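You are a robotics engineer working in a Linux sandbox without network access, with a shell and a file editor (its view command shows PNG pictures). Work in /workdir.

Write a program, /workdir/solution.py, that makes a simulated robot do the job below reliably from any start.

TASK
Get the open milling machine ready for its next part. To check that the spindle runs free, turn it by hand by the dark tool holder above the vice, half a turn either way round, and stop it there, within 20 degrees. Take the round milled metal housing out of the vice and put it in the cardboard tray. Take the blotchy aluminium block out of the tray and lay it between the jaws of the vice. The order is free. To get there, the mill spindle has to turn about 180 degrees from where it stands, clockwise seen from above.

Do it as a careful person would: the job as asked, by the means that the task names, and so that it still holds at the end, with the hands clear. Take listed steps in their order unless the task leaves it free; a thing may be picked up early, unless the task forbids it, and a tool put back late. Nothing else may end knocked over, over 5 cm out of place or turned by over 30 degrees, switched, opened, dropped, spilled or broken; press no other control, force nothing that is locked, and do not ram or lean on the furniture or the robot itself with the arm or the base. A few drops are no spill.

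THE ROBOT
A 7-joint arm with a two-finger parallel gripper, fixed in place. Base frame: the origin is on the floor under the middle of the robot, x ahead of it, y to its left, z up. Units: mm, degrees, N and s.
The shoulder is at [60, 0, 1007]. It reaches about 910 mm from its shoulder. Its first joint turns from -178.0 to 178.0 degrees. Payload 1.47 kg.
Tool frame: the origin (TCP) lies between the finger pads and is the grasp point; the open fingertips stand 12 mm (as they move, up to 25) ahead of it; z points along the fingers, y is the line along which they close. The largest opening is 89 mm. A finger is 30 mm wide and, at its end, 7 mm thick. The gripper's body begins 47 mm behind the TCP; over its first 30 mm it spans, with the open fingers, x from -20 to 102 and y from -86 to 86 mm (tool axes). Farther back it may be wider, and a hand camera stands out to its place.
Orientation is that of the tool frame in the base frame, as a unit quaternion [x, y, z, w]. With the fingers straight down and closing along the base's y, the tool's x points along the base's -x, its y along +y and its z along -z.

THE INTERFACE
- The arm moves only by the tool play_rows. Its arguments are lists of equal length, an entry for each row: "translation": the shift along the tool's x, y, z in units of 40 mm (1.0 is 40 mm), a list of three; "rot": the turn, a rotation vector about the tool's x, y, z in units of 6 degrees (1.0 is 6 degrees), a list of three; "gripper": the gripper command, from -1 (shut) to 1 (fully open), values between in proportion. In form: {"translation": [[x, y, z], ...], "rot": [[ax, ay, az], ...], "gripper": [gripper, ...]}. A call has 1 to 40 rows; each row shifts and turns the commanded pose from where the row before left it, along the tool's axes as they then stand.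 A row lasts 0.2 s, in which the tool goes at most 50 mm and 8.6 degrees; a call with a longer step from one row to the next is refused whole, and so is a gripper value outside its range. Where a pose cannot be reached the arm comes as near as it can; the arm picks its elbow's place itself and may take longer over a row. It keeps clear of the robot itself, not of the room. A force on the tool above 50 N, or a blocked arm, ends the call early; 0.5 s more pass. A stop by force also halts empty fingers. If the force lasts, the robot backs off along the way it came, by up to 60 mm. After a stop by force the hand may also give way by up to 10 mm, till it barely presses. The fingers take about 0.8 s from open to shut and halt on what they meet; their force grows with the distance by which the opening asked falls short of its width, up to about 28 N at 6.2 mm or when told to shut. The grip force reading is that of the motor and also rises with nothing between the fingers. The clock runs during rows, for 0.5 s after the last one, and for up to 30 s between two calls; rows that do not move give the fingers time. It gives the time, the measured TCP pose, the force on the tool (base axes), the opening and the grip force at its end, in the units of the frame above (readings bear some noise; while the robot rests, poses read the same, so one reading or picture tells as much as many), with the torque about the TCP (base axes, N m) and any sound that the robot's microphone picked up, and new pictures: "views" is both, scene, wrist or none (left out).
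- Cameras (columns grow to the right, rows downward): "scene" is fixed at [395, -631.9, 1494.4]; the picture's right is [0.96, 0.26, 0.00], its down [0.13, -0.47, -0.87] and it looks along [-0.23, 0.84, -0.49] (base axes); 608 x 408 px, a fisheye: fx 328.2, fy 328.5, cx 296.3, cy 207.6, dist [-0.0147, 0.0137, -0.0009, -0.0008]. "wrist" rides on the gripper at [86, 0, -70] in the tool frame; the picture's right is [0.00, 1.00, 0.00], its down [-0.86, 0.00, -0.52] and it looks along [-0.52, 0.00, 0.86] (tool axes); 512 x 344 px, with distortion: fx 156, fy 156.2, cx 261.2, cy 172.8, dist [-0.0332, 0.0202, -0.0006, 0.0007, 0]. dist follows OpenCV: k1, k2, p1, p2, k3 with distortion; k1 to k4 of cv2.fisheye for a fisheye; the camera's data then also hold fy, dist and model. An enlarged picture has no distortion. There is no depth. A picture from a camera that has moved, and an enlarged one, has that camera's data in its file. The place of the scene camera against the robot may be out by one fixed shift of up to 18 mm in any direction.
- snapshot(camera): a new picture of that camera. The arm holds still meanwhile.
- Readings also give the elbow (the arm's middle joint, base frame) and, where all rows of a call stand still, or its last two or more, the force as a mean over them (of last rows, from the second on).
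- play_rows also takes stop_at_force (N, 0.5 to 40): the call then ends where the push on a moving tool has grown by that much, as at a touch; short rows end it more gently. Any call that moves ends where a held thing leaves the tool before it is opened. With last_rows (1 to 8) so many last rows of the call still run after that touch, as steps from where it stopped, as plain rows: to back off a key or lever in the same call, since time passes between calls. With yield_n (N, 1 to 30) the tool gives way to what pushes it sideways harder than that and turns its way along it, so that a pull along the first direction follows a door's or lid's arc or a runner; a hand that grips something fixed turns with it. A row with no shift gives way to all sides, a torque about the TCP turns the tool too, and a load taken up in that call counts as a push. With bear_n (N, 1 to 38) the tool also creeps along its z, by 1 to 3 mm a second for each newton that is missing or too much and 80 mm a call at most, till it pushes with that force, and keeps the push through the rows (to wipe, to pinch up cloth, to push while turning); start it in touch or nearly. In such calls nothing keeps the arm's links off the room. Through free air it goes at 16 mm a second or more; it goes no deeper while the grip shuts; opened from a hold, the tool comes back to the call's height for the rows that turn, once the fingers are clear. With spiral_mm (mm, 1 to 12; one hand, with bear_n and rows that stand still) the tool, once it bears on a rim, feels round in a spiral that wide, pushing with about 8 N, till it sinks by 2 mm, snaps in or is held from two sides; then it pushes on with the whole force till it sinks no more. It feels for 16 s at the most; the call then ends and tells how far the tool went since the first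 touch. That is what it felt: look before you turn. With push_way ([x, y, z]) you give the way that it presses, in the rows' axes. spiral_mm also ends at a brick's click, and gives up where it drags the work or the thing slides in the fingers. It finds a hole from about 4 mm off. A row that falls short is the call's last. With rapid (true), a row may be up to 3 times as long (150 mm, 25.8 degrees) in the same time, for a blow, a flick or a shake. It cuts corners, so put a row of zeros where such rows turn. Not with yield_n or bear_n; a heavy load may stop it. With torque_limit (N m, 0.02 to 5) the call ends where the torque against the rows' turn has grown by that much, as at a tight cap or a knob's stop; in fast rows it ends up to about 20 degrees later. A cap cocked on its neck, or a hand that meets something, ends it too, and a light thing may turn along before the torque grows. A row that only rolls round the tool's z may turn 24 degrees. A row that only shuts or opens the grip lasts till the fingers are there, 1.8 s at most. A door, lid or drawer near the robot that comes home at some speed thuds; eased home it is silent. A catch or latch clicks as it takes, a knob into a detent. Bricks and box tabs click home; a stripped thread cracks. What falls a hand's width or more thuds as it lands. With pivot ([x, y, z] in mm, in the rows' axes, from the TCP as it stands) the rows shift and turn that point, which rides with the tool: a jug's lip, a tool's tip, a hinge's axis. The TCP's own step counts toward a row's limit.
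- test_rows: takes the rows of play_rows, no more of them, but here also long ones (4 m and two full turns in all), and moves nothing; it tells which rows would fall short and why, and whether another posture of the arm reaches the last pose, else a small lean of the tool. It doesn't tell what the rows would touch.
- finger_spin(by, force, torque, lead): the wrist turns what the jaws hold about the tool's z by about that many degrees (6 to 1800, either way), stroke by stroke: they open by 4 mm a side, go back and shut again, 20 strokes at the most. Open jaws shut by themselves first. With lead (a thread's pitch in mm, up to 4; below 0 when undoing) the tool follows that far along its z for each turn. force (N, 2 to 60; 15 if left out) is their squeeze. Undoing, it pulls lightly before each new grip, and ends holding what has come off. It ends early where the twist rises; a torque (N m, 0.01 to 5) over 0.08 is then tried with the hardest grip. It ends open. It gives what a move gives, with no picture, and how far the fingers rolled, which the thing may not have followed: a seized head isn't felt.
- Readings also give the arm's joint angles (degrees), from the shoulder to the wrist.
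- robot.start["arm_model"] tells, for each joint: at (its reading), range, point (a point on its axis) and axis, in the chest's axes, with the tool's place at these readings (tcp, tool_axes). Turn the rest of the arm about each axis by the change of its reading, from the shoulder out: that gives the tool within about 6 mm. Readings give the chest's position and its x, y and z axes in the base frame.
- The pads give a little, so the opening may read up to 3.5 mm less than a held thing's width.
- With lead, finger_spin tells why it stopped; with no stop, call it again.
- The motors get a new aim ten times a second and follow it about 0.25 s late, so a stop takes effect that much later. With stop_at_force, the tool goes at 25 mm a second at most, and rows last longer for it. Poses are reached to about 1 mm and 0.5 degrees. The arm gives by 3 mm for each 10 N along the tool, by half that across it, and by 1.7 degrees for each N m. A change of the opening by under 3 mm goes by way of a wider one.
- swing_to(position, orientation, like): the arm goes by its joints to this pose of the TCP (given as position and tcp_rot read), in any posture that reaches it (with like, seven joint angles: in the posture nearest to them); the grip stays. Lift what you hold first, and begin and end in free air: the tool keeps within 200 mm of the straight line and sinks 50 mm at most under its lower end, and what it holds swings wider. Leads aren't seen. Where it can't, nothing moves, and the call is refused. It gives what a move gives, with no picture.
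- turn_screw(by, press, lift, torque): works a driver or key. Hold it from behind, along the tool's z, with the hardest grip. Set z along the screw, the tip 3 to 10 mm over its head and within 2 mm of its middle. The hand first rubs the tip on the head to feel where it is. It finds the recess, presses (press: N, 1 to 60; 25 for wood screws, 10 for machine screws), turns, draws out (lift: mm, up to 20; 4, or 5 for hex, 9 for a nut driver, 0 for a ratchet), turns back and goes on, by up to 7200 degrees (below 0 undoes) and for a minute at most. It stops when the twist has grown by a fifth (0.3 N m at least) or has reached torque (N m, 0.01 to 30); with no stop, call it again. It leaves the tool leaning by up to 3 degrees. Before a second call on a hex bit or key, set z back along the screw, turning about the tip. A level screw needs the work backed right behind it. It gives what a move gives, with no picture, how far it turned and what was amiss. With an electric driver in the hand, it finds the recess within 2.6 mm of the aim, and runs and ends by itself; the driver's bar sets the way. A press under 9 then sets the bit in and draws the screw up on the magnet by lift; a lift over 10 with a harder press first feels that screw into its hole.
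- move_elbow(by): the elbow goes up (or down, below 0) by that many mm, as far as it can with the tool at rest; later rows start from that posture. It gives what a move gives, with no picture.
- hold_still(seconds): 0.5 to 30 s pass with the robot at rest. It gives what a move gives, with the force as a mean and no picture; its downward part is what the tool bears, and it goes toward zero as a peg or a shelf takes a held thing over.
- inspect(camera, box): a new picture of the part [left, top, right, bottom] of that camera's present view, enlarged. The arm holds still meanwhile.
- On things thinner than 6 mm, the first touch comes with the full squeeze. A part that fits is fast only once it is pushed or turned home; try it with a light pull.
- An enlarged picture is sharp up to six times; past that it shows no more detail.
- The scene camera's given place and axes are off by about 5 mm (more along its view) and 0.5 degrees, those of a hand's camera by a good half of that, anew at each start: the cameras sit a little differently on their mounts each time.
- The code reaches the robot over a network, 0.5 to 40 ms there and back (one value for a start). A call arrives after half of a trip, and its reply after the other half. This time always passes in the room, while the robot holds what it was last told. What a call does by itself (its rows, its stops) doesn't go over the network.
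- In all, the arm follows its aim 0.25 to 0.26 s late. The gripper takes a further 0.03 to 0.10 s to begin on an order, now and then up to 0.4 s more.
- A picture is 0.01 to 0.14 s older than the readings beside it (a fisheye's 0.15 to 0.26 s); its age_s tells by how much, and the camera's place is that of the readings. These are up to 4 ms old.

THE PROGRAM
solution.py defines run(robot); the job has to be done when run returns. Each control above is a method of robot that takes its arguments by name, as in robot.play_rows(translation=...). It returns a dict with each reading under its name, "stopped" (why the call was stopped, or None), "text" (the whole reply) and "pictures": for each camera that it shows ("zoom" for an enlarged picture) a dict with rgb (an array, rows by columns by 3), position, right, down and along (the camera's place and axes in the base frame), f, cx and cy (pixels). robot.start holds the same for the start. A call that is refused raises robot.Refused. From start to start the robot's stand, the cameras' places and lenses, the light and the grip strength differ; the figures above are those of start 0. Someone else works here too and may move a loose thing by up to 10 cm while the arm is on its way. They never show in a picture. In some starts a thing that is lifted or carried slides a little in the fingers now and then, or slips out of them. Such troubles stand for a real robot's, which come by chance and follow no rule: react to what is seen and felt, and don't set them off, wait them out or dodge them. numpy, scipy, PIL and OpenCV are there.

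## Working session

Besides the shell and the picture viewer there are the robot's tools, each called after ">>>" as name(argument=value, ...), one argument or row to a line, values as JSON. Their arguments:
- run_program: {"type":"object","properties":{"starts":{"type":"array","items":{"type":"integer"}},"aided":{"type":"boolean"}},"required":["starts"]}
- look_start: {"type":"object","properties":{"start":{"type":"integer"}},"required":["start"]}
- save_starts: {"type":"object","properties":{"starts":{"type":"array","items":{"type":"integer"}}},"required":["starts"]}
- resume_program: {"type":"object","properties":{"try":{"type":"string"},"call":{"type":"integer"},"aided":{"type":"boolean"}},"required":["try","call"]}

Start 0 reads:
time: 0.0
position: [326.4, 18.4, 1229.5]
tcp_rot: [0.0, 1.0, 0.0, 0.0]
ft_force: [-0.1, 0.2, 0.1]
wrist_torque: [-0.01, -0.01, 0.02]
grip_width: 88.9
finger_force: 0.0
joint angles: [87.3, -49.5, -32.6, 97.4, -29.4, 123.5, -132.5]
elbow: [79.8, -193.8, 1229.9]
chest position: [0.1, 0.0, 1007.0]
chest axes: [[1.0, 0.0, 0.0], [0.0, 1.0, 0.0], [0.0, 0.0, 1.0]]
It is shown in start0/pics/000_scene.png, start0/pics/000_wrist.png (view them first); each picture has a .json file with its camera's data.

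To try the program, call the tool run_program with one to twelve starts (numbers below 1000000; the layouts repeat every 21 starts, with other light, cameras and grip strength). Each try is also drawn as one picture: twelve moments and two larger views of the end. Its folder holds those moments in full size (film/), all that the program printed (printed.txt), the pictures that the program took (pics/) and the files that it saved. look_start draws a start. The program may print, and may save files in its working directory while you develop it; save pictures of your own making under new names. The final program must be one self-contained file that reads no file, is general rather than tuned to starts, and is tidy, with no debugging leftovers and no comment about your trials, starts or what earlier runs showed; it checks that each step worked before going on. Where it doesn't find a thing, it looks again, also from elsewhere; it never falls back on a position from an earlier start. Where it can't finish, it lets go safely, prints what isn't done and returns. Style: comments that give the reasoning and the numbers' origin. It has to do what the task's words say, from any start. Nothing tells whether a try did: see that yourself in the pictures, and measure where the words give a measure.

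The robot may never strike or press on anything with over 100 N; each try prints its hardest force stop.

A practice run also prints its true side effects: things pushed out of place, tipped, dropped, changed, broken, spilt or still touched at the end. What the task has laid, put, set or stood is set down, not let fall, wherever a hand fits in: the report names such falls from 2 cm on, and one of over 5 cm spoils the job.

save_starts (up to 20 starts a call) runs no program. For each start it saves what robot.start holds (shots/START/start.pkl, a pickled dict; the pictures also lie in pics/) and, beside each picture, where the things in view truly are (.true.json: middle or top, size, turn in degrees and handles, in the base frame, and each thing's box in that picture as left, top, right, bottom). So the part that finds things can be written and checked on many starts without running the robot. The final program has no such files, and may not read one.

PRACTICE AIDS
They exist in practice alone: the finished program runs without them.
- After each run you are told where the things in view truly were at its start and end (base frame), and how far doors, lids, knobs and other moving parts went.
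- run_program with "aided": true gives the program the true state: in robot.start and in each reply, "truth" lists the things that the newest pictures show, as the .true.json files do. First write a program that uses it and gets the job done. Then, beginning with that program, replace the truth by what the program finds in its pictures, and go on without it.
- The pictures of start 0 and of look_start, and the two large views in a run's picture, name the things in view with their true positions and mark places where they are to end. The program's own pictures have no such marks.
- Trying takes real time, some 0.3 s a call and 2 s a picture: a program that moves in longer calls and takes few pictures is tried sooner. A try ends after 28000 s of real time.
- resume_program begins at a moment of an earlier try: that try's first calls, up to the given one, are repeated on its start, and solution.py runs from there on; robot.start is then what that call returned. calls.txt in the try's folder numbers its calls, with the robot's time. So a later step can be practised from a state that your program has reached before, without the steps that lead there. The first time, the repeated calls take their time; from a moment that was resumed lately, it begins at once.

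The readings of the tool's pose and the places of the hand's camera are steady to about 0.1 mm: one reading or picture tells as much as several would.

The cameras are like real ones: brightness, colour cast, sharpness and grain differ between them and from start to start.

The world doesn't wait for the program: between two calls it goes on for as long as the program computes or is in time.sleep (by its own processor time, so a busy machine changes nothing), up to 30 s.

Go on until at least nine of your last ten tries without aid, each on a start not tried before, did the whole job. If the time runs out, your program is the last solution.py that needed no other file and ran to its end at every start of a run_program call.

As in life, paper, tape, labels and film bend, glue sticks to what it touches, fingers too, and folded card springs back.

```bash
cd /workdir; ls -laR . | head -50; cat start0/pics/*.json; nproc; python3 -V
```

```text
.:
total 16
drwxr-xr-x  4 agent agent 4096 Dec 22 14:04 .
drwxr-xr-x 22 root  root  4096 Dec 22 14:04 ..
drwxr-xr-x  2 agent agent 4096 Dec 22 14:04 pics
drwxr-xr-x  3 agent agent 4096 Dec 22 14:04 start0

./pics:
total 8
drwxr-xr-x 2 agent agent 4096 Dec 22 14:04 .
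drwxr-xr-x 4 agent agent 4096 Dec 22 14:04 ..

./start0:
total 12
drwxr-xr-x 3 agent agent 4096 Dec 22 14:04 .
drwxr-xr-x 4 agent agent 4096 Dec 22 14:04 ..
drwxr-xr-x 2 agent agent 4096 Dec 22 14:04 pics

./start0/pics:
total 560
drwxr-xr-x 2 agent agent   4096 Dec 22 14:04 .
drwxr-xr-x 3 agent agent   4096 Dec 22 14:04 ..
-rw-r--r-- 1 agent agent    274 Jan  1  1970 000_scene.json
-rw-r--r-- 1 agent agent 309286 Jan  1  1970 000_scene.png
-rw-r--r-- 1 agent agent    268 Jan  1  1970 000_wrist.json
-rw-r--r-- 1 agent agent 242738 Jan  1  1970 000_wrist.png
{"position": [395.0, -631.9, 1494.4], "right": [0.9643, 0.2648, 0.0], "down": [0.1299, -0.4732, -0.8713], "along": [-0.2307, 0.8402, -0.4907], "f": 328.2, "cx": 296.3, "cy": 207.6, "fy": 328.5, "dist": [-0.0147, 0.0137, -0.0009, -0.0008], "model": "fisheye", "age_s": 0.179}{"position": [240.4, 19.0, 1299.8], "right": [0.0, 1.0, -0.0011], "down": [0.8555, 0.0006, 0.5179], "along": [0.5179, -0.001, -0.8555], "f": 156.0, "cx": 261.2, "cy": 172.8, "fy": 156.2, "dist": [-0.0332, 0.0202, -0.0006, 0.0007, 0], "model": "radial", "age_s": 0.053}2
Python 3.13.15
```

View /workdir/start0/pics/000_scene.png

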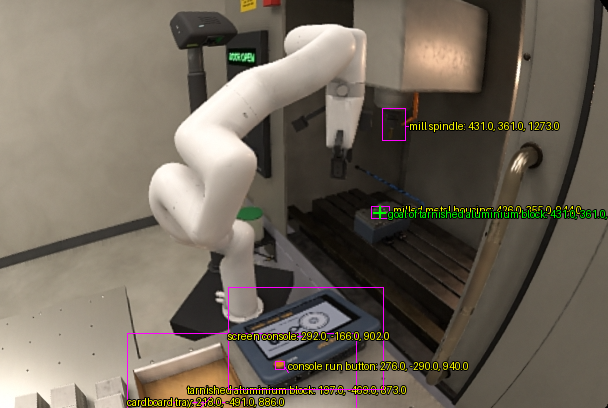

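View /workdir/start0/pics/000_wrist.png

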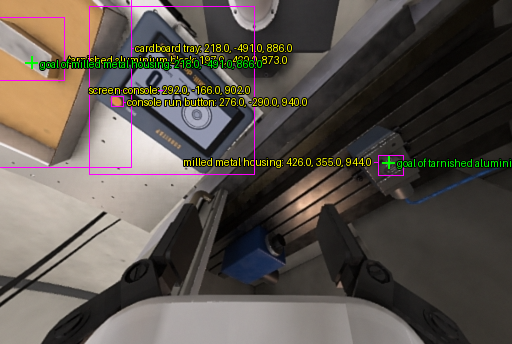

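>>> save_starts(
  starts=[0,1,2,3,4,5,6,7,8,9,10,11,12,13,14,15,16,17,18,19],
)

```text
shots/0: start.pkl, pics/000_scene.true.json, pics/000_wrist.true.json
shots/1: start.pkl, pics/000_scene.true.json, pics/000_wrist.true.json
shots/2: start.pkl, pics/000_scene.true.json, pics/000_wrist.true.json
shots/3: start.pkl, pics/000_scene.true.json, pics/000_wrist.true.json
shots/4: start.pkl, pics/000_scene.true.json, pics/000_wrist.true.json
shots/5: start.pkl, pics/000_scene.true.json, pics/000_wrist.true.json
shots/6: start.pkl, pics/000_scene.true.json, pics/000_wrist.true.json
shots/7: start.pkl, pics/000_scene.true.json, pics/000_wrist.true.json
shots/8: start.pkl, pics/000_scene.true.json, pics/000_wrist.true.json
shots/9: start.pkl, pics/000_scene.true.json, pics/000_wrist.true.json
shots/10: start.pkl, pics/000_scene.true.json, pics/000_wrist.true.json
shots/11: start.pkl, pics/000_scene.true.json, pics/000_wrist.true.json
shots/12: start.pkl, pics/000_scene.true.json, pics/000_wrist.true.json
shots/13: start.pkl, pics/000_scene.true.json, pics/000_wrist.true.json
shots/14: start.pkl, pics/000_scene.true.json, pics/000_wrist.true.json
shots/15: start.pkl, pics/000_scene.true.json, pics/000_wrist.true.json
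shots/16: start.pkl, pics/000_scene.true.json, pics/000_wrist.true.json
shots/17: start.pkl, pics/000_scene.true.json, pics/000_wrist.true.json
shots/18: start.pkl, pics/000_scene.true.json, pics/000_wrist.true.json
shots/19: start.pkl, pics/000_scene.true.json, pics/000_wrist.true.json
```

>>> look_start(
  start=1,
)

```text
time: 0.0
position: [310.3, 78.1, 1381.3]
tcp_rot: [0.0, 1.0, 0.001, 0.0]
ft_force: [-1.0, 0.2, 0.2]
wrist_torque: [0.04, -0.02, 0.01]
grip_width: 89.0
finger_force: 0.0
joint angles: [7.6, 4.1, 12.0, 27.5, -1.4, 148.4, -161.6]
elbow: [130.0, 20.2, 1294.6]
chest position: [0.1, 0.2, 1007.0]
chest axes: [[1.0, 0.0002, 0.0], [-0.0002, 1.0, 0.0], [0.0, 0.0, 1.0]]
pictures: runs/002_start1/pics/000_scene.png, runs/002_start1/pics/000_wrist.png
```

>>> save_starts(
  starts=[20,21,22,23,24,25,26,27,28,29,30,31,32,33,34,35,36,37,38,39],
)

```text
shots/20: start.pkl, pics/000_scene.true.json, pics/000_wrist.true.json
shots/21: start.pkl, pics/000_scene.true.json, pics/000_wrist.true.json
shots/22: start.pkl, pics/000_scene.true.json, pics/000_wrist.true.json
shots/23: start.pkl, pics/000_scene.true.json, pics/000_wrist.true.json
shots/24: start.pkl, pics/000_scene.true.json, pics/000_wrist.true.json
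shots/25: start.pkl, pics/000_scene.true.json, pics/000_wrist.true.json
shots/26: start.pkl, pics/000_scene.true.json, pics/000_wrist.true.json
shots/27: start.pkl, pics/000_scene.true.json, pics/000_wrist.true.json
shots/28: start.pkl, pics/000_scene.true.json, pics/000_wrist.true.json
shots/29: start.pkl, pics/000_scene.true.json, pics/000_wrist.true.json
shots/30: start.pkl, pics/000_scene.true.json, pics/000_wrist.true.json
shots/31: start.pkl, pics/000_scene.true.json, pics/000_wrist.true.json
shots/32: start.pkl, pics/000_scene.true.json, pics/000_wrist.true.json
shots/33: start.pkl, pics/000_scene.true.json, pics/000_wrist.true.json
shots/34: start.pkl, pics/000_scene.true.json, pics/000_wrist.true.json
shots/35: start.pkl, pics/000_scene.true.json, pics/000_wrist.true.json
shots/36: start.pkl, pics/000_scene.true.json, pics/000_wrist.true.json
shots/37: start.pkl, pics/000_scene.true.json, pics/000_wrist.true.json
shots/38: start.pkl, pics/000_scene.true.json, pics/000_wrist.true.json
shots/39: start.pkl, pics/000_scene.true.json, pics/000_wrist.true.json
```

```bash
cd /workdir; ls -R shots/0; cat shots/0/pics/*.true.json; python3 -c "
import pickle
d=pickle.load(open('shots/0/start.pkl','rb'))
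for k,v in d.items():
    if k=='pictures':
        for c,p in v.items(): print(c,{a:(b if a!='rgb' else b.shape) for a,b in p.items()})
    else: print(k,v)
"; pip list 2>/dev/null
```

```text
shots/0:
pics
start.pkl

shots/0/pics:
000_scene.json
000_scene.png
000_scene.true.json
000_wrist.json
000_wrist.png
000_wrist.true.json
{"time_s": 0.0, "things": [{"name": "mill spindle", "centre": [431.0, 361.0, 1273.0], "moves": "turns", "axis": [0.0, 0.0, -1.0], "pivot": [431.0, 361.0, 1260.0], "now": 0.0, "shut_open": [0.0, 360.0], "box": [382, 108, 405, 140]}, {"name": "milled metal housing", "centre": [426.0, 355.0, 944.0], "size": [67.0, 51.0, 17.0], "yaw": -135.0, "tilt": 9, "foot_top_z": [930.0, 957.0], "box": [371, 206, 389, 218]}, {"name": "cardboard tray", "centre": [218.0, -491.0, 886.0], "size": [206.0, 459.0, 52.0], "yaw": -136.0, "tilt": 0, "foot_top_z": [860.0, 912.0], "box": [127, 333, 356, 579]}, {"name": "tarnished aluminium block", "centre": [197.0, -469.0, 873.0], "size": [64.0, 56.0, 19.0], "yaw": -135.0, "tilt": 0, "foot_top_z": [863.0, 882.0], "box": [187, 421, 236, 467]}, {"name": "machine vice", "top": [431.0, 361.0, 930.0], "size": [66.0, 96.0], "yaw": -135.0}, {"name": "screen console", "centre": [292.0, -166.0, 902.0], "size": [289.0, 213.0, 83.0], "yaw": -135.0, "tilt": 0, "foot_top_z": [860.0, 943.0], "box": [228, 287, 383, 389]}, {"name": "console run button", "centre": [276.0, -290.0, 940.0], "handles": [[275.0, -289.0, 942.0]], "moves": "slides", "axis": [0.19, -0.18, -0.97], "now": -0.0, "shut_open": [0.0, 2.0], "box": [275, 361, 284, 369]}]}{"time_s": 0.0, "things": [{"name": "mill spindle", "centre": [431.0, 361.0, 1273.0], "moves": "turns", "axis": [0.0, 0.0, -1.0], "pivot": [431.0, 361.0, 1260.0], "now": 0.0, "shut_open": [0.0, 360.0]}, {"name":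 "milled metal housing", "centre": [426.0, 355.0, 944.0], "size": [67.0, 51.0, 17.0], "yaw": -135.0, "tilt": 9, "foot_top_z": [930.0, 957.0], "box": [378, 155, 403, 175]}, {"name": "cardboard tray", "centre": [218.0, -491.0, 886.0], "size": [206.0, 459.0, 52.0], "yaw": -136.0, "tilt": 0, "foot_top_z": [860.0, 912.0], "box": [-100, -72, 131, 167]}, {"name": "tarnished aluminium block", "centre": [197.0, -469.0, 873.0], "size": [64.0, 56.0, 19.0], "yaw": -135.0, "tilt": 0, "foot_top_z": [863.0, 882.0], "box": [-9, 17, 64, 80]}, {"name": "machine vice", "top": [431.0, 361.0, 930.0], "size": [66.0, 96.0], "yaw": -135.0}, {"name": "screen console", "centre": [292.0, -166.0, 902.0], "size": [289.0, 213.0, 83.0], "yaw": -135.0, "tilt": 0, "foot_top_z": [860.0, 943.0], "box": [89, 6, 254, 174]}, {"name": "console run button", "centre": [276.0, -290.0, 940.0], "handles": [[275.0, -289.0, 942.0]], "moves": "slides", "axis": [0.19, -0.18, -0.97], "now": -0.0, "shut_open": [0.0, 2.0], "box": [111, 96, 123, 106]}]}stopped None
text time: 0.0
position: [326.4, 18.4, 1229.5]
tcp_rot: [0.0, 1.0, 0.0, 0.0]
ft_force: [-0.1, 0.2, 0.1]
wrist_torque: [-0.01, -0.01, 0.02]
grip_width: 88.9
finger_force: 0.0
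joint angles: [87.3, -49.5, -32.6, 97.4, -29.4, 123.5, -132.5]
elbow: [79.8, -193.8, 1229.9]
chest position: [0.1, 0.0, 1007.0]
chest axes: [[1.0, 0.0, 0.0], [0.0, 1.0, 0.0], [0.0, 0.0, 1.0]]
time 0.0
position [326.4, 18.4, 1229.5]
tcp_rot [0.0, 1.0, 0.0, 0.0]
ft_force [-0.1, 0.2, 0.1]
wrist_torque [-0.01, -0.01, 0.02]
grip_width 88.9
finger_force 0.0
joint angles [87.3, -49.5, -32.6, 97.4, -29.4, 123.5, -132.5]
elbow [79.8, -193.8, 1229.9]
chest position [0.1, 0.0, 1007.0]
chest axes [[1.0, 0.0, 0.0], [0.0, 1.0, 0.0], [0.0, 0.0, 1.0]]
scene {'position': array([ 395. , -631.9, 1494.4]), 'right': array([0.9643, 0.2648, 0.    ]), 'down': array([ 0.1299, -0.4732, -0.8713]), 'along': array([-0.2307,  0.8402, -0.4907]), 'f': 328.2, 'cx': 296.3, 'cy': 207.6, 'fy': 328.5, 'dist': array([-0.0147,  0.0137, -0.0009, -0.0008]), 'model': 'fisheye', 'age_s': 0.179, 'rgb': (408, 608, 3)}
wrist {'position': array([ 240.4,   19. , 1299.8]), 'right': array([ 0.    ,  1.    , -0.0011]), 'down': array([8.555e-01, 6.000e-04, 5.179e-01]), 'along': array([ 0.5179, -0.001 , -0.8555]), 'f': 156.0, 'cx': 261.2, 'cy': 172.8, 'fy': 156.2, 'dist': array([-0.0332,  0.0202, -0.0006,  0.0007,  0.    ]), 'model': 'radial', 'age_s': 0.053, 'rgb': (344, 512, 3)}
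arm_model {'at': [87.25, -49.45, -32.57, 97.39, -29.37, 123.46, -132.54], 'range': [[-175.0, 175.0], [-116.0, 118.0], [-175.0, 175.0], [-3.0, 181.0], [-175.0, 175.0], [-95.0, 178.0], [-175.0, 175.0]], 'point': [[60.0, 0.0, 0.0], [60.0, 0.0, 0.0], [49.3, -222.4, 190.5], [78.9, -195.0, 224.1], [274.9, -37.6, 469.3], [274.9, -37.6, 469.3], [326.3, 18.4, 372.3]], 'axis': [[0.0, 0.0, 1.0], [-0.9989, 0.0479, 0.0], [-0.0364, -0.759, 0.6501], [-0.825, 0.39, 0.4091], [0.564, 0.6147, 0.5514], [-0.7368, 0.6761, 0.0], [0.0001, 0.0001, -1.0]], 'slides': [False, False, False, False, False, False, False], 'tcp': [326.3, 18.4, 222.5], 'tool_axes': [[-1.0, 0.0001, -0.0001], [0.0001, 1.0, 0.0001], [0.0001, 0.0001, -1.0]]}
```

```bash
cd /workdir; cat > summ.py <<'E'
import pickle,json
for s in range(40):
    d=pickle.load(open(f'shots/{s}/start.pkl','rb'))
    T={}
    for c in ('scene','wrist'):
        for t in json.load(open(f'shots/{s}/pics/000_{c}.true.json'))['things']: T[t['name']]=t
    print(s,d['position'],d['tcp_rot'],d['joint angles'],d['chest position'],'cam',d['pictures']['scene']['position'])
    for n,t in T.items():
        print('    ',n,t.get('centre',t.get('top')),t.get('size'),t.get('yaw'),t.get('tilt'),t.get('foot_top_z'),t.get('now'))
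E
python3 summ.py | head -200
```

```text
0 [326.4, 18.4, 1229.5] [0.0, 1.0, 0.0, 0.0] [87.3, -49.5, -32.6, 97.4, -29.4, 123.5, -132.5] [0.1, 0.0, 1007.0] cam [ 395.  -631.9 1494.4]
     mill spindle [431.0, 361.0, 1273.0] None None None None 0.0
     milled metal housing [426.0, 355.0, 944.0] [67.0, 51.0, 17.0] -135.0 9 [930.0, 957.0] None
     cardboard tray [218.0, -491.0, 886.0] [206.0, 459.0, 52.0] -136.0 0 [860.0, 912.0] None
     tarnished aluminium block [197.0, -469.0, 873.0] [64.0, 56.0, 19.0] -135.0 0 [863.0, 882.0] None
     machine vice [431.0, 361.0, 930.0] [66.0, 96.0] -135.0 None None None
     screen console [292.0, -166.0, 902.0] [289.0, 213.0, 83.0] -135.0 0 [860.0, 943.0] None
     console run button [276.0, -290.0, 940.0] None None None None -0.0
1 [310.3, 78.1, 1381.3] [0.0, 1.0, 0.001, 0.0] [7.6, 4.1, 12.0, 27.5, -1.4, 148.4, -161.6] [0.1, 0.2, 1007.0] cam [ 386.8 -496.4 1648.4]
     mill spindle [502.0, 290.0, 1273.0] None None None None 0.0
     milled metal housing [497.0, 285.0, 944.0] [67.0, 51.0, 17.0] -135.0 9 [930.0, 957.0] None
     cardboard tray [289.0, -561.0, 886.0] [206.0, 459.0, 52.0] -136.0 0 [860.0, 912.0] None
     tarnished aluminium block [268.0, -540.0, 873.0] [64.0, 56.0, 19.0] -135.0 0 [863.0, 882.0] None
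     machine vice [502.0, 290.0, 930.0] [66.0, 96.0] -135.0 None None None
     spindle head [595.0, 383.0, 1506.0] None None None None 0.0
2 [326.8, -8.3, 1229.8] [0.0, 1.0, 0.0, 0.0] [58.8, -40.2, -28.5, 99.1, -20.1, 116.1, -152.9] [-0.0, 0.1, 1006.9] cam [ 404.5 -636.7 1488.7]
     mill spindle [467.0, 325.0, 1273.0] None None None None 0.0
     milled metal housing [462.0, 320.0, 944.0] [67.0, 51.0, 17.0] -135.0 9 [930.0, 957.0] None
     cardboard tray [253.0, -526.0, 886.0] [206.0, 459.0, 52.0] -136.0 0 [860.0, 912.0] None
     tarnished aluminium block [233.0, -505.0, 873.0] [64.0, 56.0, 19.0] -135.0 0 [863.0, 882.0] None
     machine vice [467.0, 325.0, 930.0] [66.0, 96.0] -135.0 None None None
     screen console [327.0, -201.0, 902.0] [289.0, 213.0, 83.0] -135.0 0 [860.0, 943.0] None
     console run button [311.0, -325.0, 940.0] None None None None -0.0
     braided console lead [178.0, -187.0, 845.0] None None None None None
3 [319.4, -20.5, 1382.1] [0.0, 1.0, 0.0, 0.001] [29.1, 7.2, -50.2, 24.4, 11.3, 150.4, 168.9] [0.1, -0.1, 1007.0] cam [ 395.6 -647.4 1484.1]
     mill spindle [431.0, 361.0, 1273.0] None None None None 0.0
     milled metal housing [426.0, 356.0, 944.0] [67.0, 51.0, 17.0] -135.0 9 [930.0, 957.0] None
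     cardboard tray [218.0, -491.0, 886.0] [206.0, 459.0, 52.0] -136.0 0 [860.0, 912.0] None
     tarnished aluminium block [197.0, -469.0, 873.0] [64.0, 56.0, 19.0] -135.0 0 [863.0, 882.0] None
     machine vice [431.0, 361.0, 930.0] [66.0, 96.0] -135.0 None None None
4 [310.6, -77.4, 1381.2] [-0.001, 1.0, -0.001, 0.0] [-11.5, 3.9, -7.0, 27.8, 0.8, 148.3, 162.1] [-0.1, 0.0, 1007.0] cam [ 226.5 -479.6 1503.1]
     mill spindle [502.0, 290.0, 1273.0] None None None None 0.0
     milled metal housing [497.0, 285.0, 944.0] [67.0, 51.0, 17.0] -135.0 9 [930.0, 957.0] None
     cardboard tray [289.0, -561.0, 886.0] [206.0, 459.0, 52.0] -136.0 0 [860.0, 912.0] None
     tarnished aluminium block [268.0, -540.0, 873.0] [64.0, 56.0, 19.0] -135.0 0 [863.0, 882.0] None
     machine vice [502.0, 290.0, 930.0] [66.0, 96.0] -135.0 None None None
5 [301.2, 108.2, 1381.4] [0.0, 1.0, 0.001, 0.001] [16.5, 7.1, 11.9, 22.3, -3.0, 150.6, -154.3] [-0.1, 0.0, 1007.2] cam [ 403.9 -634.  1491.1]
     mill spindle [467.0, 325.0, 1273.0] None None None None 0.0
     milled metal housing [462.0, 320.0, 944.0] [67.0, 51.0, 17.0] -135.0 9 [930.0, 957.0] None
     cardboard tray [254.0, -526.0, 886.0] [206.0, 459.0, 52.0] -136.0 0 [860.0, 912.0] None
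     tarnished aluminium block [233.0, -505.0, 873.0] [64.0, 56.0, 19.0] -135.0 0 [863.0, 882.0] None
     machine vice [467.0, 325.0, 930.0] [66.0, 96.0] -135.0 None None None
     spindle head [560.0, 418.0, 1506.0] None None None None 0.0
6 [326.0, 18.5, 1229.4] [0.0, 1.0, 0.0, 0.0] [87.3, -49.5, -32.6, 97.4, -29.4, 123.5, -132.5] [-0.1, -0.0, 1007.0] cam [ 231.1 -647.4 1486.7]
     mill spindle [431.0, 361.0, 1273.0] None None None None 0.0
     milled metal housing [426.0, 355.0, 944.0] [67.0, 51.0, 17.0] -135.0 9 [930.0, 957.0] None
     cardboard tray [218.0, -491.0, 886.0] [206.0, 459.0, 52.0] -136.0 0 [860.0, 912.0] None
     tarnished aluminium block [197.0, -469.0, 873.0] [64.0, 56.0, 19.0] -135.0 0 [863.0, 882.0] None
     machine vice [431.0, 361.0, 930.0] [66.0, 96.0] -135.0 None None None
     screen console [292.0, -166.0, 902.0] [289.0, 213.0, 83.0] -135.0 0 [860.0, 943.0] None
     console run button [276.0, -290.0, 940.0] None None None None -0.0
7 [325.0, -30.3, 1229.6] [0.0, 1.0, 0.0, 0.0] [58.6, -41.8, -29.8, 98.8, -21.9, 117.2, -154.9] [-0.0, 0.0, 1006.9] cam [ 386.8 -496.5 1648.3]
     mill spindle [502.0, 290.0, 1273.0] None None None None 0.0
     milled metal housing [497.0, 285.0, 944.0] [67.0, 51.0, 17.0] -135.0 9 [930.0, 957.0] None
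     cardboard tray [289.0, -561.0, 886.0] [206.0, 459.0, 52.0] -136.0 0 [860.0, 912.0] None
     tarnished aluminium block [268.0, -540.0, 873.0] [64.0, 56.0, 19.0] -135.0 0 [863.0, 882.0] None
     machine vice [502.0, 290.0, 930.0] [66.0, 96.0] -135.0 None None None
     screen console [362.0, -237.0, 902.0] [289.0, 213.0, 83.0] -135.0 0 [860.0, 943.0] None
     console run button [346.0, -361.0, 940.0] None None None None -0.0
     braided console lead [213.0, -222.0, 845.0] None None None None None
8 [326.8, -8.3, 1229.7] [0.0, 1.0, 0.0, 0.0] [58.8, -40.2, -28.5, 99.1, -20.1, 116.1, -152.9] [0.0, -0.1, 1006.8] cam [ 226.9 -630.8 1498. ]
     mill spindle [467.0, 325.0, 1273.0] None None None None 0.0
     milled metal housing [462.0, 320.0, 944.0] [67.0, 51.0, 17.0] -135.0 9 [930.0, 957.0] None
     cardboard tray [253.0, -526.0, 886.0] [206.0, 459.0, 52.0] -136.0 0 [860.0, 912.0] None
     tarnished aluminium block [233.0, -505.0, 873.0] [64.0, 56.0, 19.0] -135.0 0 [863.0, 882.0] None
     machine vice [467.0, 325.0, 930.0] [66.0, 96.0] -135.0 None None None
     screen console [327.0, -201.0, 902.0] [289.0, 213.0, 83.0] -135.0 0 [860.0, 943.0] None
     console run button [311.0, -325.0, 940.0] None None None None -0.0
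     braided console lead [178.0, -187.0, 845.0] None None None None None
9 [326.2, 18.2, 1229.6] [0.0, 1.0, 0.0, 0.0] [87.3, -49.5, -32.6, 97.4, -29.4, 123.5, -132.5] [0.0, -0.1, 1006.9] cam [ 233.7 -644.1 1489.4]
     mill spindle [431.0, 361.0, 1273.0] None None None None 0.0
     milled metal housing [426.0, 355.0, 944.0] [67.0, 51.0, 17.0] -135.0 9 [930.0, 957.0] None
     cardboard tray [218.0, -491.0, 886.0] [206.0, 459.0, 52.0] -136.0 0 [860.0, 912.0] None
     tarnished aluminium block [197.0, -469.0, 873.0] [64.0, 56.0, 19.0] -135.0 0 [863.0, 882.0] None
     machine vice [431.0, 361.0, 930.0] [66.0, 96.0] -135.0 None None None
     screen console [292.0, -166.0, 902.0] [289.0, 213.0, 83.0] -135.0 0 [860.0, 943.0] None
     console run button [276.0, -290.0, 940.0] None None None None -0.0
10 [319.0, 23.8, 1382.2] [0.0, 1.0, 0.0, 0.001] [-25.4, 6.7, 44.6, 24.6, -9.5, 150.2, -169.3] [0.1, 0.2, 1007.1] cam [ 396.5 -478.8 1503.9]
     mill spindle [502.0, 290.0, 1273.0] None None None None 0.0
     milled metal housing [497.0, 285.0, 944.0] [67.0, 51.0, 17.0] -135.0 9 [930.0, 957.0] None
     cardboard tray [289.0, -561.0, 886.0] [206.0, 459.0, 52.0] -136.0 0 [860.0, 912.0] None
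     tarnished aluminium block [268.0, -540.0, 873.0] [64.0, 56.0, 19.0] -135.0 0 [863.0, 882.0] None
     machine vice [502.0, 290.0, 930.0] [66.0, 96.0] -135.0 None None None
11 [326.8, -8.4, 1229.6] [0.0, 1.0, 0.0, 0.0] [-79.9, -47.1, 32.2, 97.9, 27.2, 121.4, 138.3] [-0.1, -0.0, 1007.0] cam [ 394.6 -635.4 1650.1]
     mill spindle [467.0, 325.0, 1273.0] None None None None 0.0
     milled metal housing [462.0, 320.0, 944.0] [67.0, 51.0, 17.0] -135.0 9 [930.0, 957.0] None
     cardboard tray [253.0, -526.0, 886.0] [206.0, 459.0, 52.0] -136.0 0 [860.0, 912.0] None
     tarnished aluminium block [233.0, -505.0, 873.0] [64.0, 56.0, 19.0] -135.0 0 [863.0, 882.0] None
     machine vice [467.0, 325.0, 930.0] [66.0, 96.0] -135.0 None None None
     screen console [327.0, -201.0, 902.0] [289.0, 213.0, 83.0] -135.0 0 [860.0, 943.0] None
     console run button [311.0, -325.0, 940.0] None None None None -0.0
     braided console lead [178.0, -187.0, 845.0] None None None None None
12 [326.8, -8.2, 1229.5] [0.0, 1.0, 0.0, 0.0] [-79.9, -47.1, 32.2, 97.9, 27.2, 121.4, 138.3] [0.0, 0.1, 1006.9] cam [ 388.6 -634.5 1655.4]
     mill spindle [467.0, 325.0, 1273.0] None None None None 0.0
     milled metal housing [462.0, 320.0, 944.0] [67.0, 51.0, 17.0] -135.0 9 [930.0, 957.0] None
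     cardboard tray [253.0, -526.0, 886.0] [206.0, 459.0, 52.0] -136.0 0 [860.0, 912.0] None
     tarnished aluminium block [233.0, -505.0, 873.0] [64.0, 56.0, 19.0] -135.0 0 [863.0, 882.0] None
     machine vice [467.0, 325.0, 930.0] [66.0, 96.0] -135.0 None None None
     screen console [327.0, -201.0, 902.0] [289.0, 213.0, 83.0] -135.0 0 [860.0, 943.0] None
     console run button [311.0, -325.0, 940.0] None None None None -0.0
     braided console lead [178.0, -187.0, 845.0] None None None None None
13 [313.1, 67.0, 1381.8] [0.0, 1.0, 0.0, 0.0] [17.8, 4.4, -3.8, 26.8, 0.5, 148.8, -165.6] [0.1, 0.1, 1007.0] cam [ 395.1 -645.6 1644.5]
     mill spindle [467.0, 325.0, 1273.0] None None None None 0.0
     milled metal housing [462.0, 320.0, 944.0] [67.0, 51.0, 17.0] -135.0 9 [930.0, 957.0] None
     cardboard tray [254.0, -526.0, 886.0] [206.0, 459.0, 52.0] -136.0 0 [860.0, 912.0] None
     tarnished aluminium block [233.0, -505.0, 873.0] [64.0, 56.0, 19.0] -135.0 0 [863.0, 882.0] None
     machine vice [467.0, 325.0, 930.0] [66.0, 96.0] -135.0 None None None
     spindle head [560.0, 418.0, 1506.0] None None None None 0.0
14 [298.4, -115.7, 1381.3] [0.0, 1.0, -0.001, 0.001] [-34.0, 7.7, 13.3, 21.3, -3.7, 151.0, 156.0] [-0.0, 0.2, 1007.1] cam [ 396.1 -484.2 1650.9]
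     mill spindle [467.0, 325.0, 1273.0] None None None None 0.0
     milled metal housing [462.0, 320.0, 944.0] [67.0, 51.0, 17.0] -135.0 9 [930.0, 957.0] None
     cardboard tray [254.0, -526.0, 886.0] [206.0, 459.0, 52.0] -136.0 0 [860.0, 912.0] None
     tarnished aluminium block [233.0, -505.0, 873.0] [64.0, 56.0, 19.0] -135.0 0 [863.0, 882.0] None
     machine vice [467.0, 325.0, 930.0] [66.0, 96.0] -135.0 None None None
15 [317.5, 41.3, 1382.3] [0.0, 1.0, 0.0, 0.0] [-9.0, 6.0, 25.9, 24.3, -5.3, 150.1, -167.9] [0.0, 0.0, 1007.1] cam [ 396.  -479.2 1501.3]
     mill spindle [467.0, 325.0, 1273.0] None None None None 0.0
     milled metal housing [462.0, 320.0, 944.0] [67.0, 51.0, 17.0] -135.0 9 [930.0, 957.0] None
     cardboard tray [254.0, -526.0, 886.0] [206.0, 459.0, 52.0] -136.0 0 [860.0, 912.0] None
     tarnished aluminium block [233.0, -505.0, 873.0] [64.0, 56.0, 19.0] -135.0 0 [863.0, 882.0] None
     machine vice [467.0, 325.0, 930.0] [66.0, 96.0] -135.0 None None None
16 [326.9, -8.4, 1229.5] [0.0, 1.0, 0.0, 0.0] [-79.9, -47.1, 32.2, 97.9, 27.2, 121.4, 138.3] [0.3, -0.0, 1007.1] cam [ 404.5 -630.1 1498.2]
     mill spindle [467.0, 325.0, 1273.0] None None None None 0.0
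     milled metal housing [462.0, 320.0, 944.0] [67.0, 51.0, 17.0] -135.0 9 [930.0, 957.0] None
     cardboard tray [253.0, -526.0, 886.0] [206.0, 459.0, 52.0] -136.0 0 [860.0, 912.0] None
     tarnished aluminium block [233.0, -505.0, 873.0] [64.0, 56.0, 19.0] -135.0 0 [863.0, 882.0] None
     machine vice [467.0, 325.0, 930.0] [66.0, 96.0] -135.0 None None None
     screen console [327.0, -201.0, 902.0] [289.0, 213.0, 83.0] -135.0 0 [860.0, 943.0] None
     console run button [311.0, -325.0, 940.0] None None None None -0.0
     braided console lead [178.0, -187.0, 845.0] None None None None None
17 [327.0, -8.4, 1229.6] [0.0, 1.0, 0.0, 0.0] [58.8, -40.2, -28.5, 99.1, -20.1, 116.1, -152.9] [0.0, 0.0, 1007.1] cam [ 408.4 -643.3 1646.3]
     mill spindle [467.0, 325.0, 1273.0] None None None None 0.0
     milled metal housing [462.0, 320.0, 944.0] [67.0, 51.0, 17.0] -135.0 9 [930.0, 957.0] None
     cardboard tray [253.0, -526.0, 886.0] [206.0, 459.0, 52.0] -136.0 0 [860.0, 912.0] None
     tarnished aluminium block [233.0, -505.0, 873.0] [64.0, 56.0, 19.0] -135.0 0 [863.0, 882.0] None
     machine vice [467.0, 325.0, 930.0] [66.0, 96.0] -135.0 None None None
     screen console [327.0, -201.0, 902.0] [289.0, 213.0, 83.0] -135.0 0 [860.0, 943.0] None
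     console run button [311.0, -325.0, 940.0] None None None None -0.0
     braided console lead [178.0, -187.0, 845.0] None None None None None
18 [299.9, 112.2, 1381.4] [0.0, 1.0, 0.0, 0.001] [32.3, 6.1, -10.4, 24.1, 2.2, 149.7, -156.2] [-0.0, -0.1, 1007.0] cam [ 405.1 -644.2 1644.9]
     mill spindle [467.0, 325.0, 1273.0] None None None None 0.0
     milled metal housing [462.0, 320.0, 944.0] [67.0, 51.0, 17.0] -135.0 9 [930.0, 957.0] None
     cardboard tray [254.0, -526.0, 886.0] [206.0, 459.0, 52.0] -136.0 0 [860.0, 912.0] None
     tarnished aluminium block [233.0, -505.0, 873.0] [64.0, 56.0, 19.0] -135.0 0 [863.0, 882.0] None
     machine vice [467.0, 325.0, 930.0] [66.0, 96.0] -135.0 None None None
     spindle head [560.0, 418.0, 1506.0] None None None None 0.0
19 [324.8, 34.0, 1229.4] [0.0, 1.0, 0.0, 0.0] [44.2, -34.0, -19.3, 100.1, -11.5, 112.0, -156.4] [-0.1, 0.1, 1007.1] cam [ 227.9 -496.2 1485.4]
     milled metal housing [250.0, 603.0, 944.0] [67.0, 51.0, 17.0] -90.0 9 [930.0, 957.0] None
     cardboard tray [701.0, -143.0, 886.0] [206.0, 459.0, 52.0] -91.0 0 [860.0, 912.0] None
     tarnished aluminium block [671.0, -142.0, 873.0] [64.0, 56.0, 19.0] -90.0 0 [863.0, 882.0] None
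     machine vice [250.0, 610.0, 930.0] [66.0, 96.0] -90.0 None None None
     braided console lead [408.0, 44.0, 845.0] None None None None None
     console run button [600.0, 40.0, 940.0] None None None None -0.0
     screen console [524.0, 139.0, 902.0] [289.0, 213.0, 83.0] -90.0 0 [860.0, 943.0] None
20 [326.9, -8.2, 1229.6] [0.0, 1.0, 0.0, 0.0] [-79.9, -47.1, 32.2, 97.9, 27.2, 121.4, 138.3] [0.0, 0.1, 1006.9] cam [ 404.6 -486.8 1648.6]
     mill spindle [467.0, 325.0, 1273.0] None None None None 0.0
     milled metal housing [462.0, 320.0, 944.0] [67.0, 51.0, 17.0] -135.0 9 [930.0, 957.0] None
     cardboard tray [253.0, -526.0, 886.0] [206.0, 459.0, 52.0] -136.0 0 [860.0, 912.0] None
     tarnished aluminium block [233.0, -505.0, 873.0] [64.0, 56.0, 19.0] -135.0 0 [863.0, 882.0] None
     machine vice [467.0, 325.0, 930.0] [66.0, 96.0] -135.0 None None None
     screen console [327.0, -201.0, 902.0] [289.0, 213.0, 83.0] -135.0 0 [860.0, 943.0] None
     console run button [311.0, -325.0, 940.0] None None None None -0.0
     braided console lead [178.0, -187.0, 845.0] None None None None None
21 [326.3, 18.3, 1229.7] [0.0, 1.0, 0.0, 0.001] [70.7, -42.5, -30.2, 98.8, -22.6, 117.6, -143.4] [0.0, -0.0, 1007.0] cam [ 228.8 -638.2 1489.2]
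     milled metal housing [426.0, 355.0, 944.0] [67.0, 51.0, 17.0] -135.0 9 [930.0, 957.0] None
     cardboard tray [218.0, -491.0, 886.0] [206.0, 459.0, 52.0] -136.0 0 [860.0, 912.0] None
     tarnished aluminium block [197.0, -469.0, 873.0] [64.0, 56.0, 19.0] -135.0 0 [863.0, 882.0] None
     machine vice [431.0, 361.0, 930.0] [66.0, 96.0] -135.0 None None None
     screen console [292.0, -166.0, 902.0] [289.0, 213.0, 83.0] -135.0 0 [860.0, 943.0] None
     console run button [276.0, -290.0, 940.0] None None None None -0.0
22 [325.2, -30.5, 1229.7] [0.0, 1.0, 0.0, 0.0] [-80.8, -45.4, 31.7, 98.2, 25.6, 120.0, 136.1] [-0.0, 0.1, 1006.9] cam [ 386.  -642.3 1490.6]
     mill spindle [502.0, 290.0, 1273.0] None None None None 0.0
     milled metal housing [497.0, 285.0, 944.0] [67.0, 51.0, 17.0] -135.0 9 [930.0, 957.0] None
     cardboard tray [289.0, -561.0, 886.0] [206.0, 459.0, 52.0] -136.0 0 [860.0, 912.0] None
     tarnished aluminium block [268.0, -540.0, 873.0] [64.0, 56.0, 19.0] -135.0 0 [863.0, 882.0] None
     machine vice [502.0, 290.0, 930.0] [66.0, 96.0] -135.0 None None None
     screen console [362.0, -237.0, 902.0] [289.0, 213.0, 83.0] -135.0 0 [860.0, 943.0] None
     console run button [346.0, -361.0, 940.0] None None None None -0.0
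     braided console lead [213.0, -222.0, 845.0] None None None None None
23 [326.9, -8.3, 1229.3] [0.0, 1.0, 0.0, 0.0] [-79.9, -47.1, 32.2, 97.9, 27.2, 121.4, 138.3] [-0.2, -0.1, 1006.9] cam [  62.8 -649.4 1487.7]
     mill spindle [467.0, 325.0, 1273.0] None None None None 0.0
     milled metal housing [462.0, 320.0, 944.0] [67.0, 51.0, 17.0] -135.0 9 [930.0, 957.0] None
     cardboard tray [253.0, -526.0, 886.0] [206.0, 459.0, 52.0] -136.0 0 [860.0, 912.0] None
     tarnished aluminium block [233.0, -505.0, 873.0] [64.0, 56.0, 19.0] -135.0 0 [863.0, 882.0] None
     machine vice [467.0, 325.0, 930.0] [66.0, 96.0] -135.0 None None None
     screen console [327.0, -201.0, 902.0] [289.0, 213.0, 83.0] -135.0 0 [860.0, 943.0] None
     console run button [311.0, -325.0, 940.0] None None None None -0.0
     braided console lead [178.0, -187.0, 845.0] None None None None None
24 [326.2, 18.5, 1229.5] [0.0, 1.0, 0.0, 0.0] [87.3, -49.5, -32.6, 97.4, -29.4, 123.5, -132.5] [0.1, -0.1, 1007.0] cam [ 208.1 -638.  1491.5]
     mill spindle [431.0, 361.0, 1273.0] None None None None 0.0
     milled metal housing [426.0, 355.0, 944.0] [67.0, 51.0, 17.0] -135.0 9 [930.0, 957.0] None
     cardboard tray [218.0, -491.0, 886.0] [206.0, 459.0, 52.0] -136.0 0 [860.0, 912.0] None
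     tarnished aluminium block [197.0, -469.0, 873.0] [64.0, 56.0, 19.0] -135.0 0 [863.0, 882.0] None
     machine vice [431.0, 361.0, 930.0] [66.0, 96.0] -135.0 None None None
     screen console [292.0, -166.0, 902.0] [289.0, 213.0, 83.0] -135.0 0 [860.0, 943.0] None
     console run button [276.0, -290.0, 940.0] None None None None -0.0
25 [325.1, -30.3, 1229.7] [0.0, 1.0, 0.0, 0.0] [58.6, -41.8, -29.8, 98.8, -21.9, 117.2, -154.9] [-0.1, -0.0, 1007.0] cam [ 213.5 -642.1 1486. ]
     mill spindle [502.0, 290.0, 1273.0] None None None None 0.0
     milled metal housing [497.0, 285.0, 944.0] [67.0, 51.0, 17.0] -135.0 9 [930.0, 957.0] None
     cardboard tray [289.0, -561.0, 886.0] [206.0, 459.0, 52.0] -136.0 0 [860.0, 912.0] None
     tarnished aluminium block [268.0, -540.0, 873.0] [64.0, 56.0, 19.0] -135.0 0 [863.0, 882.0] NoneException ignored on flushing sys.stdout:
BrokenPipeError: [Errno 32] Broken pipe
```

```bash
cd /workdir; python3 -c "
from PIL import Image,ImageDraw
for c,(w,h) in (('scene',(608,408)),('wrist',(512,344))):
  for k in range(2):
    M=Image.new('RGB',(w*3,h*4))
    for i in range(12):
        s=k*12+i
        im=Image.open(f'shots/{s}/pics/000_{c}.png').convert('RGB'); ImageDraw.Draw(im).text((5,5),str(s),fill=(255,255,0))
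        M.paste(im,(i%3*w,i//3*h))
    M.save(f'm_{c}{k}.png')
"
```

```text
(no output)
```

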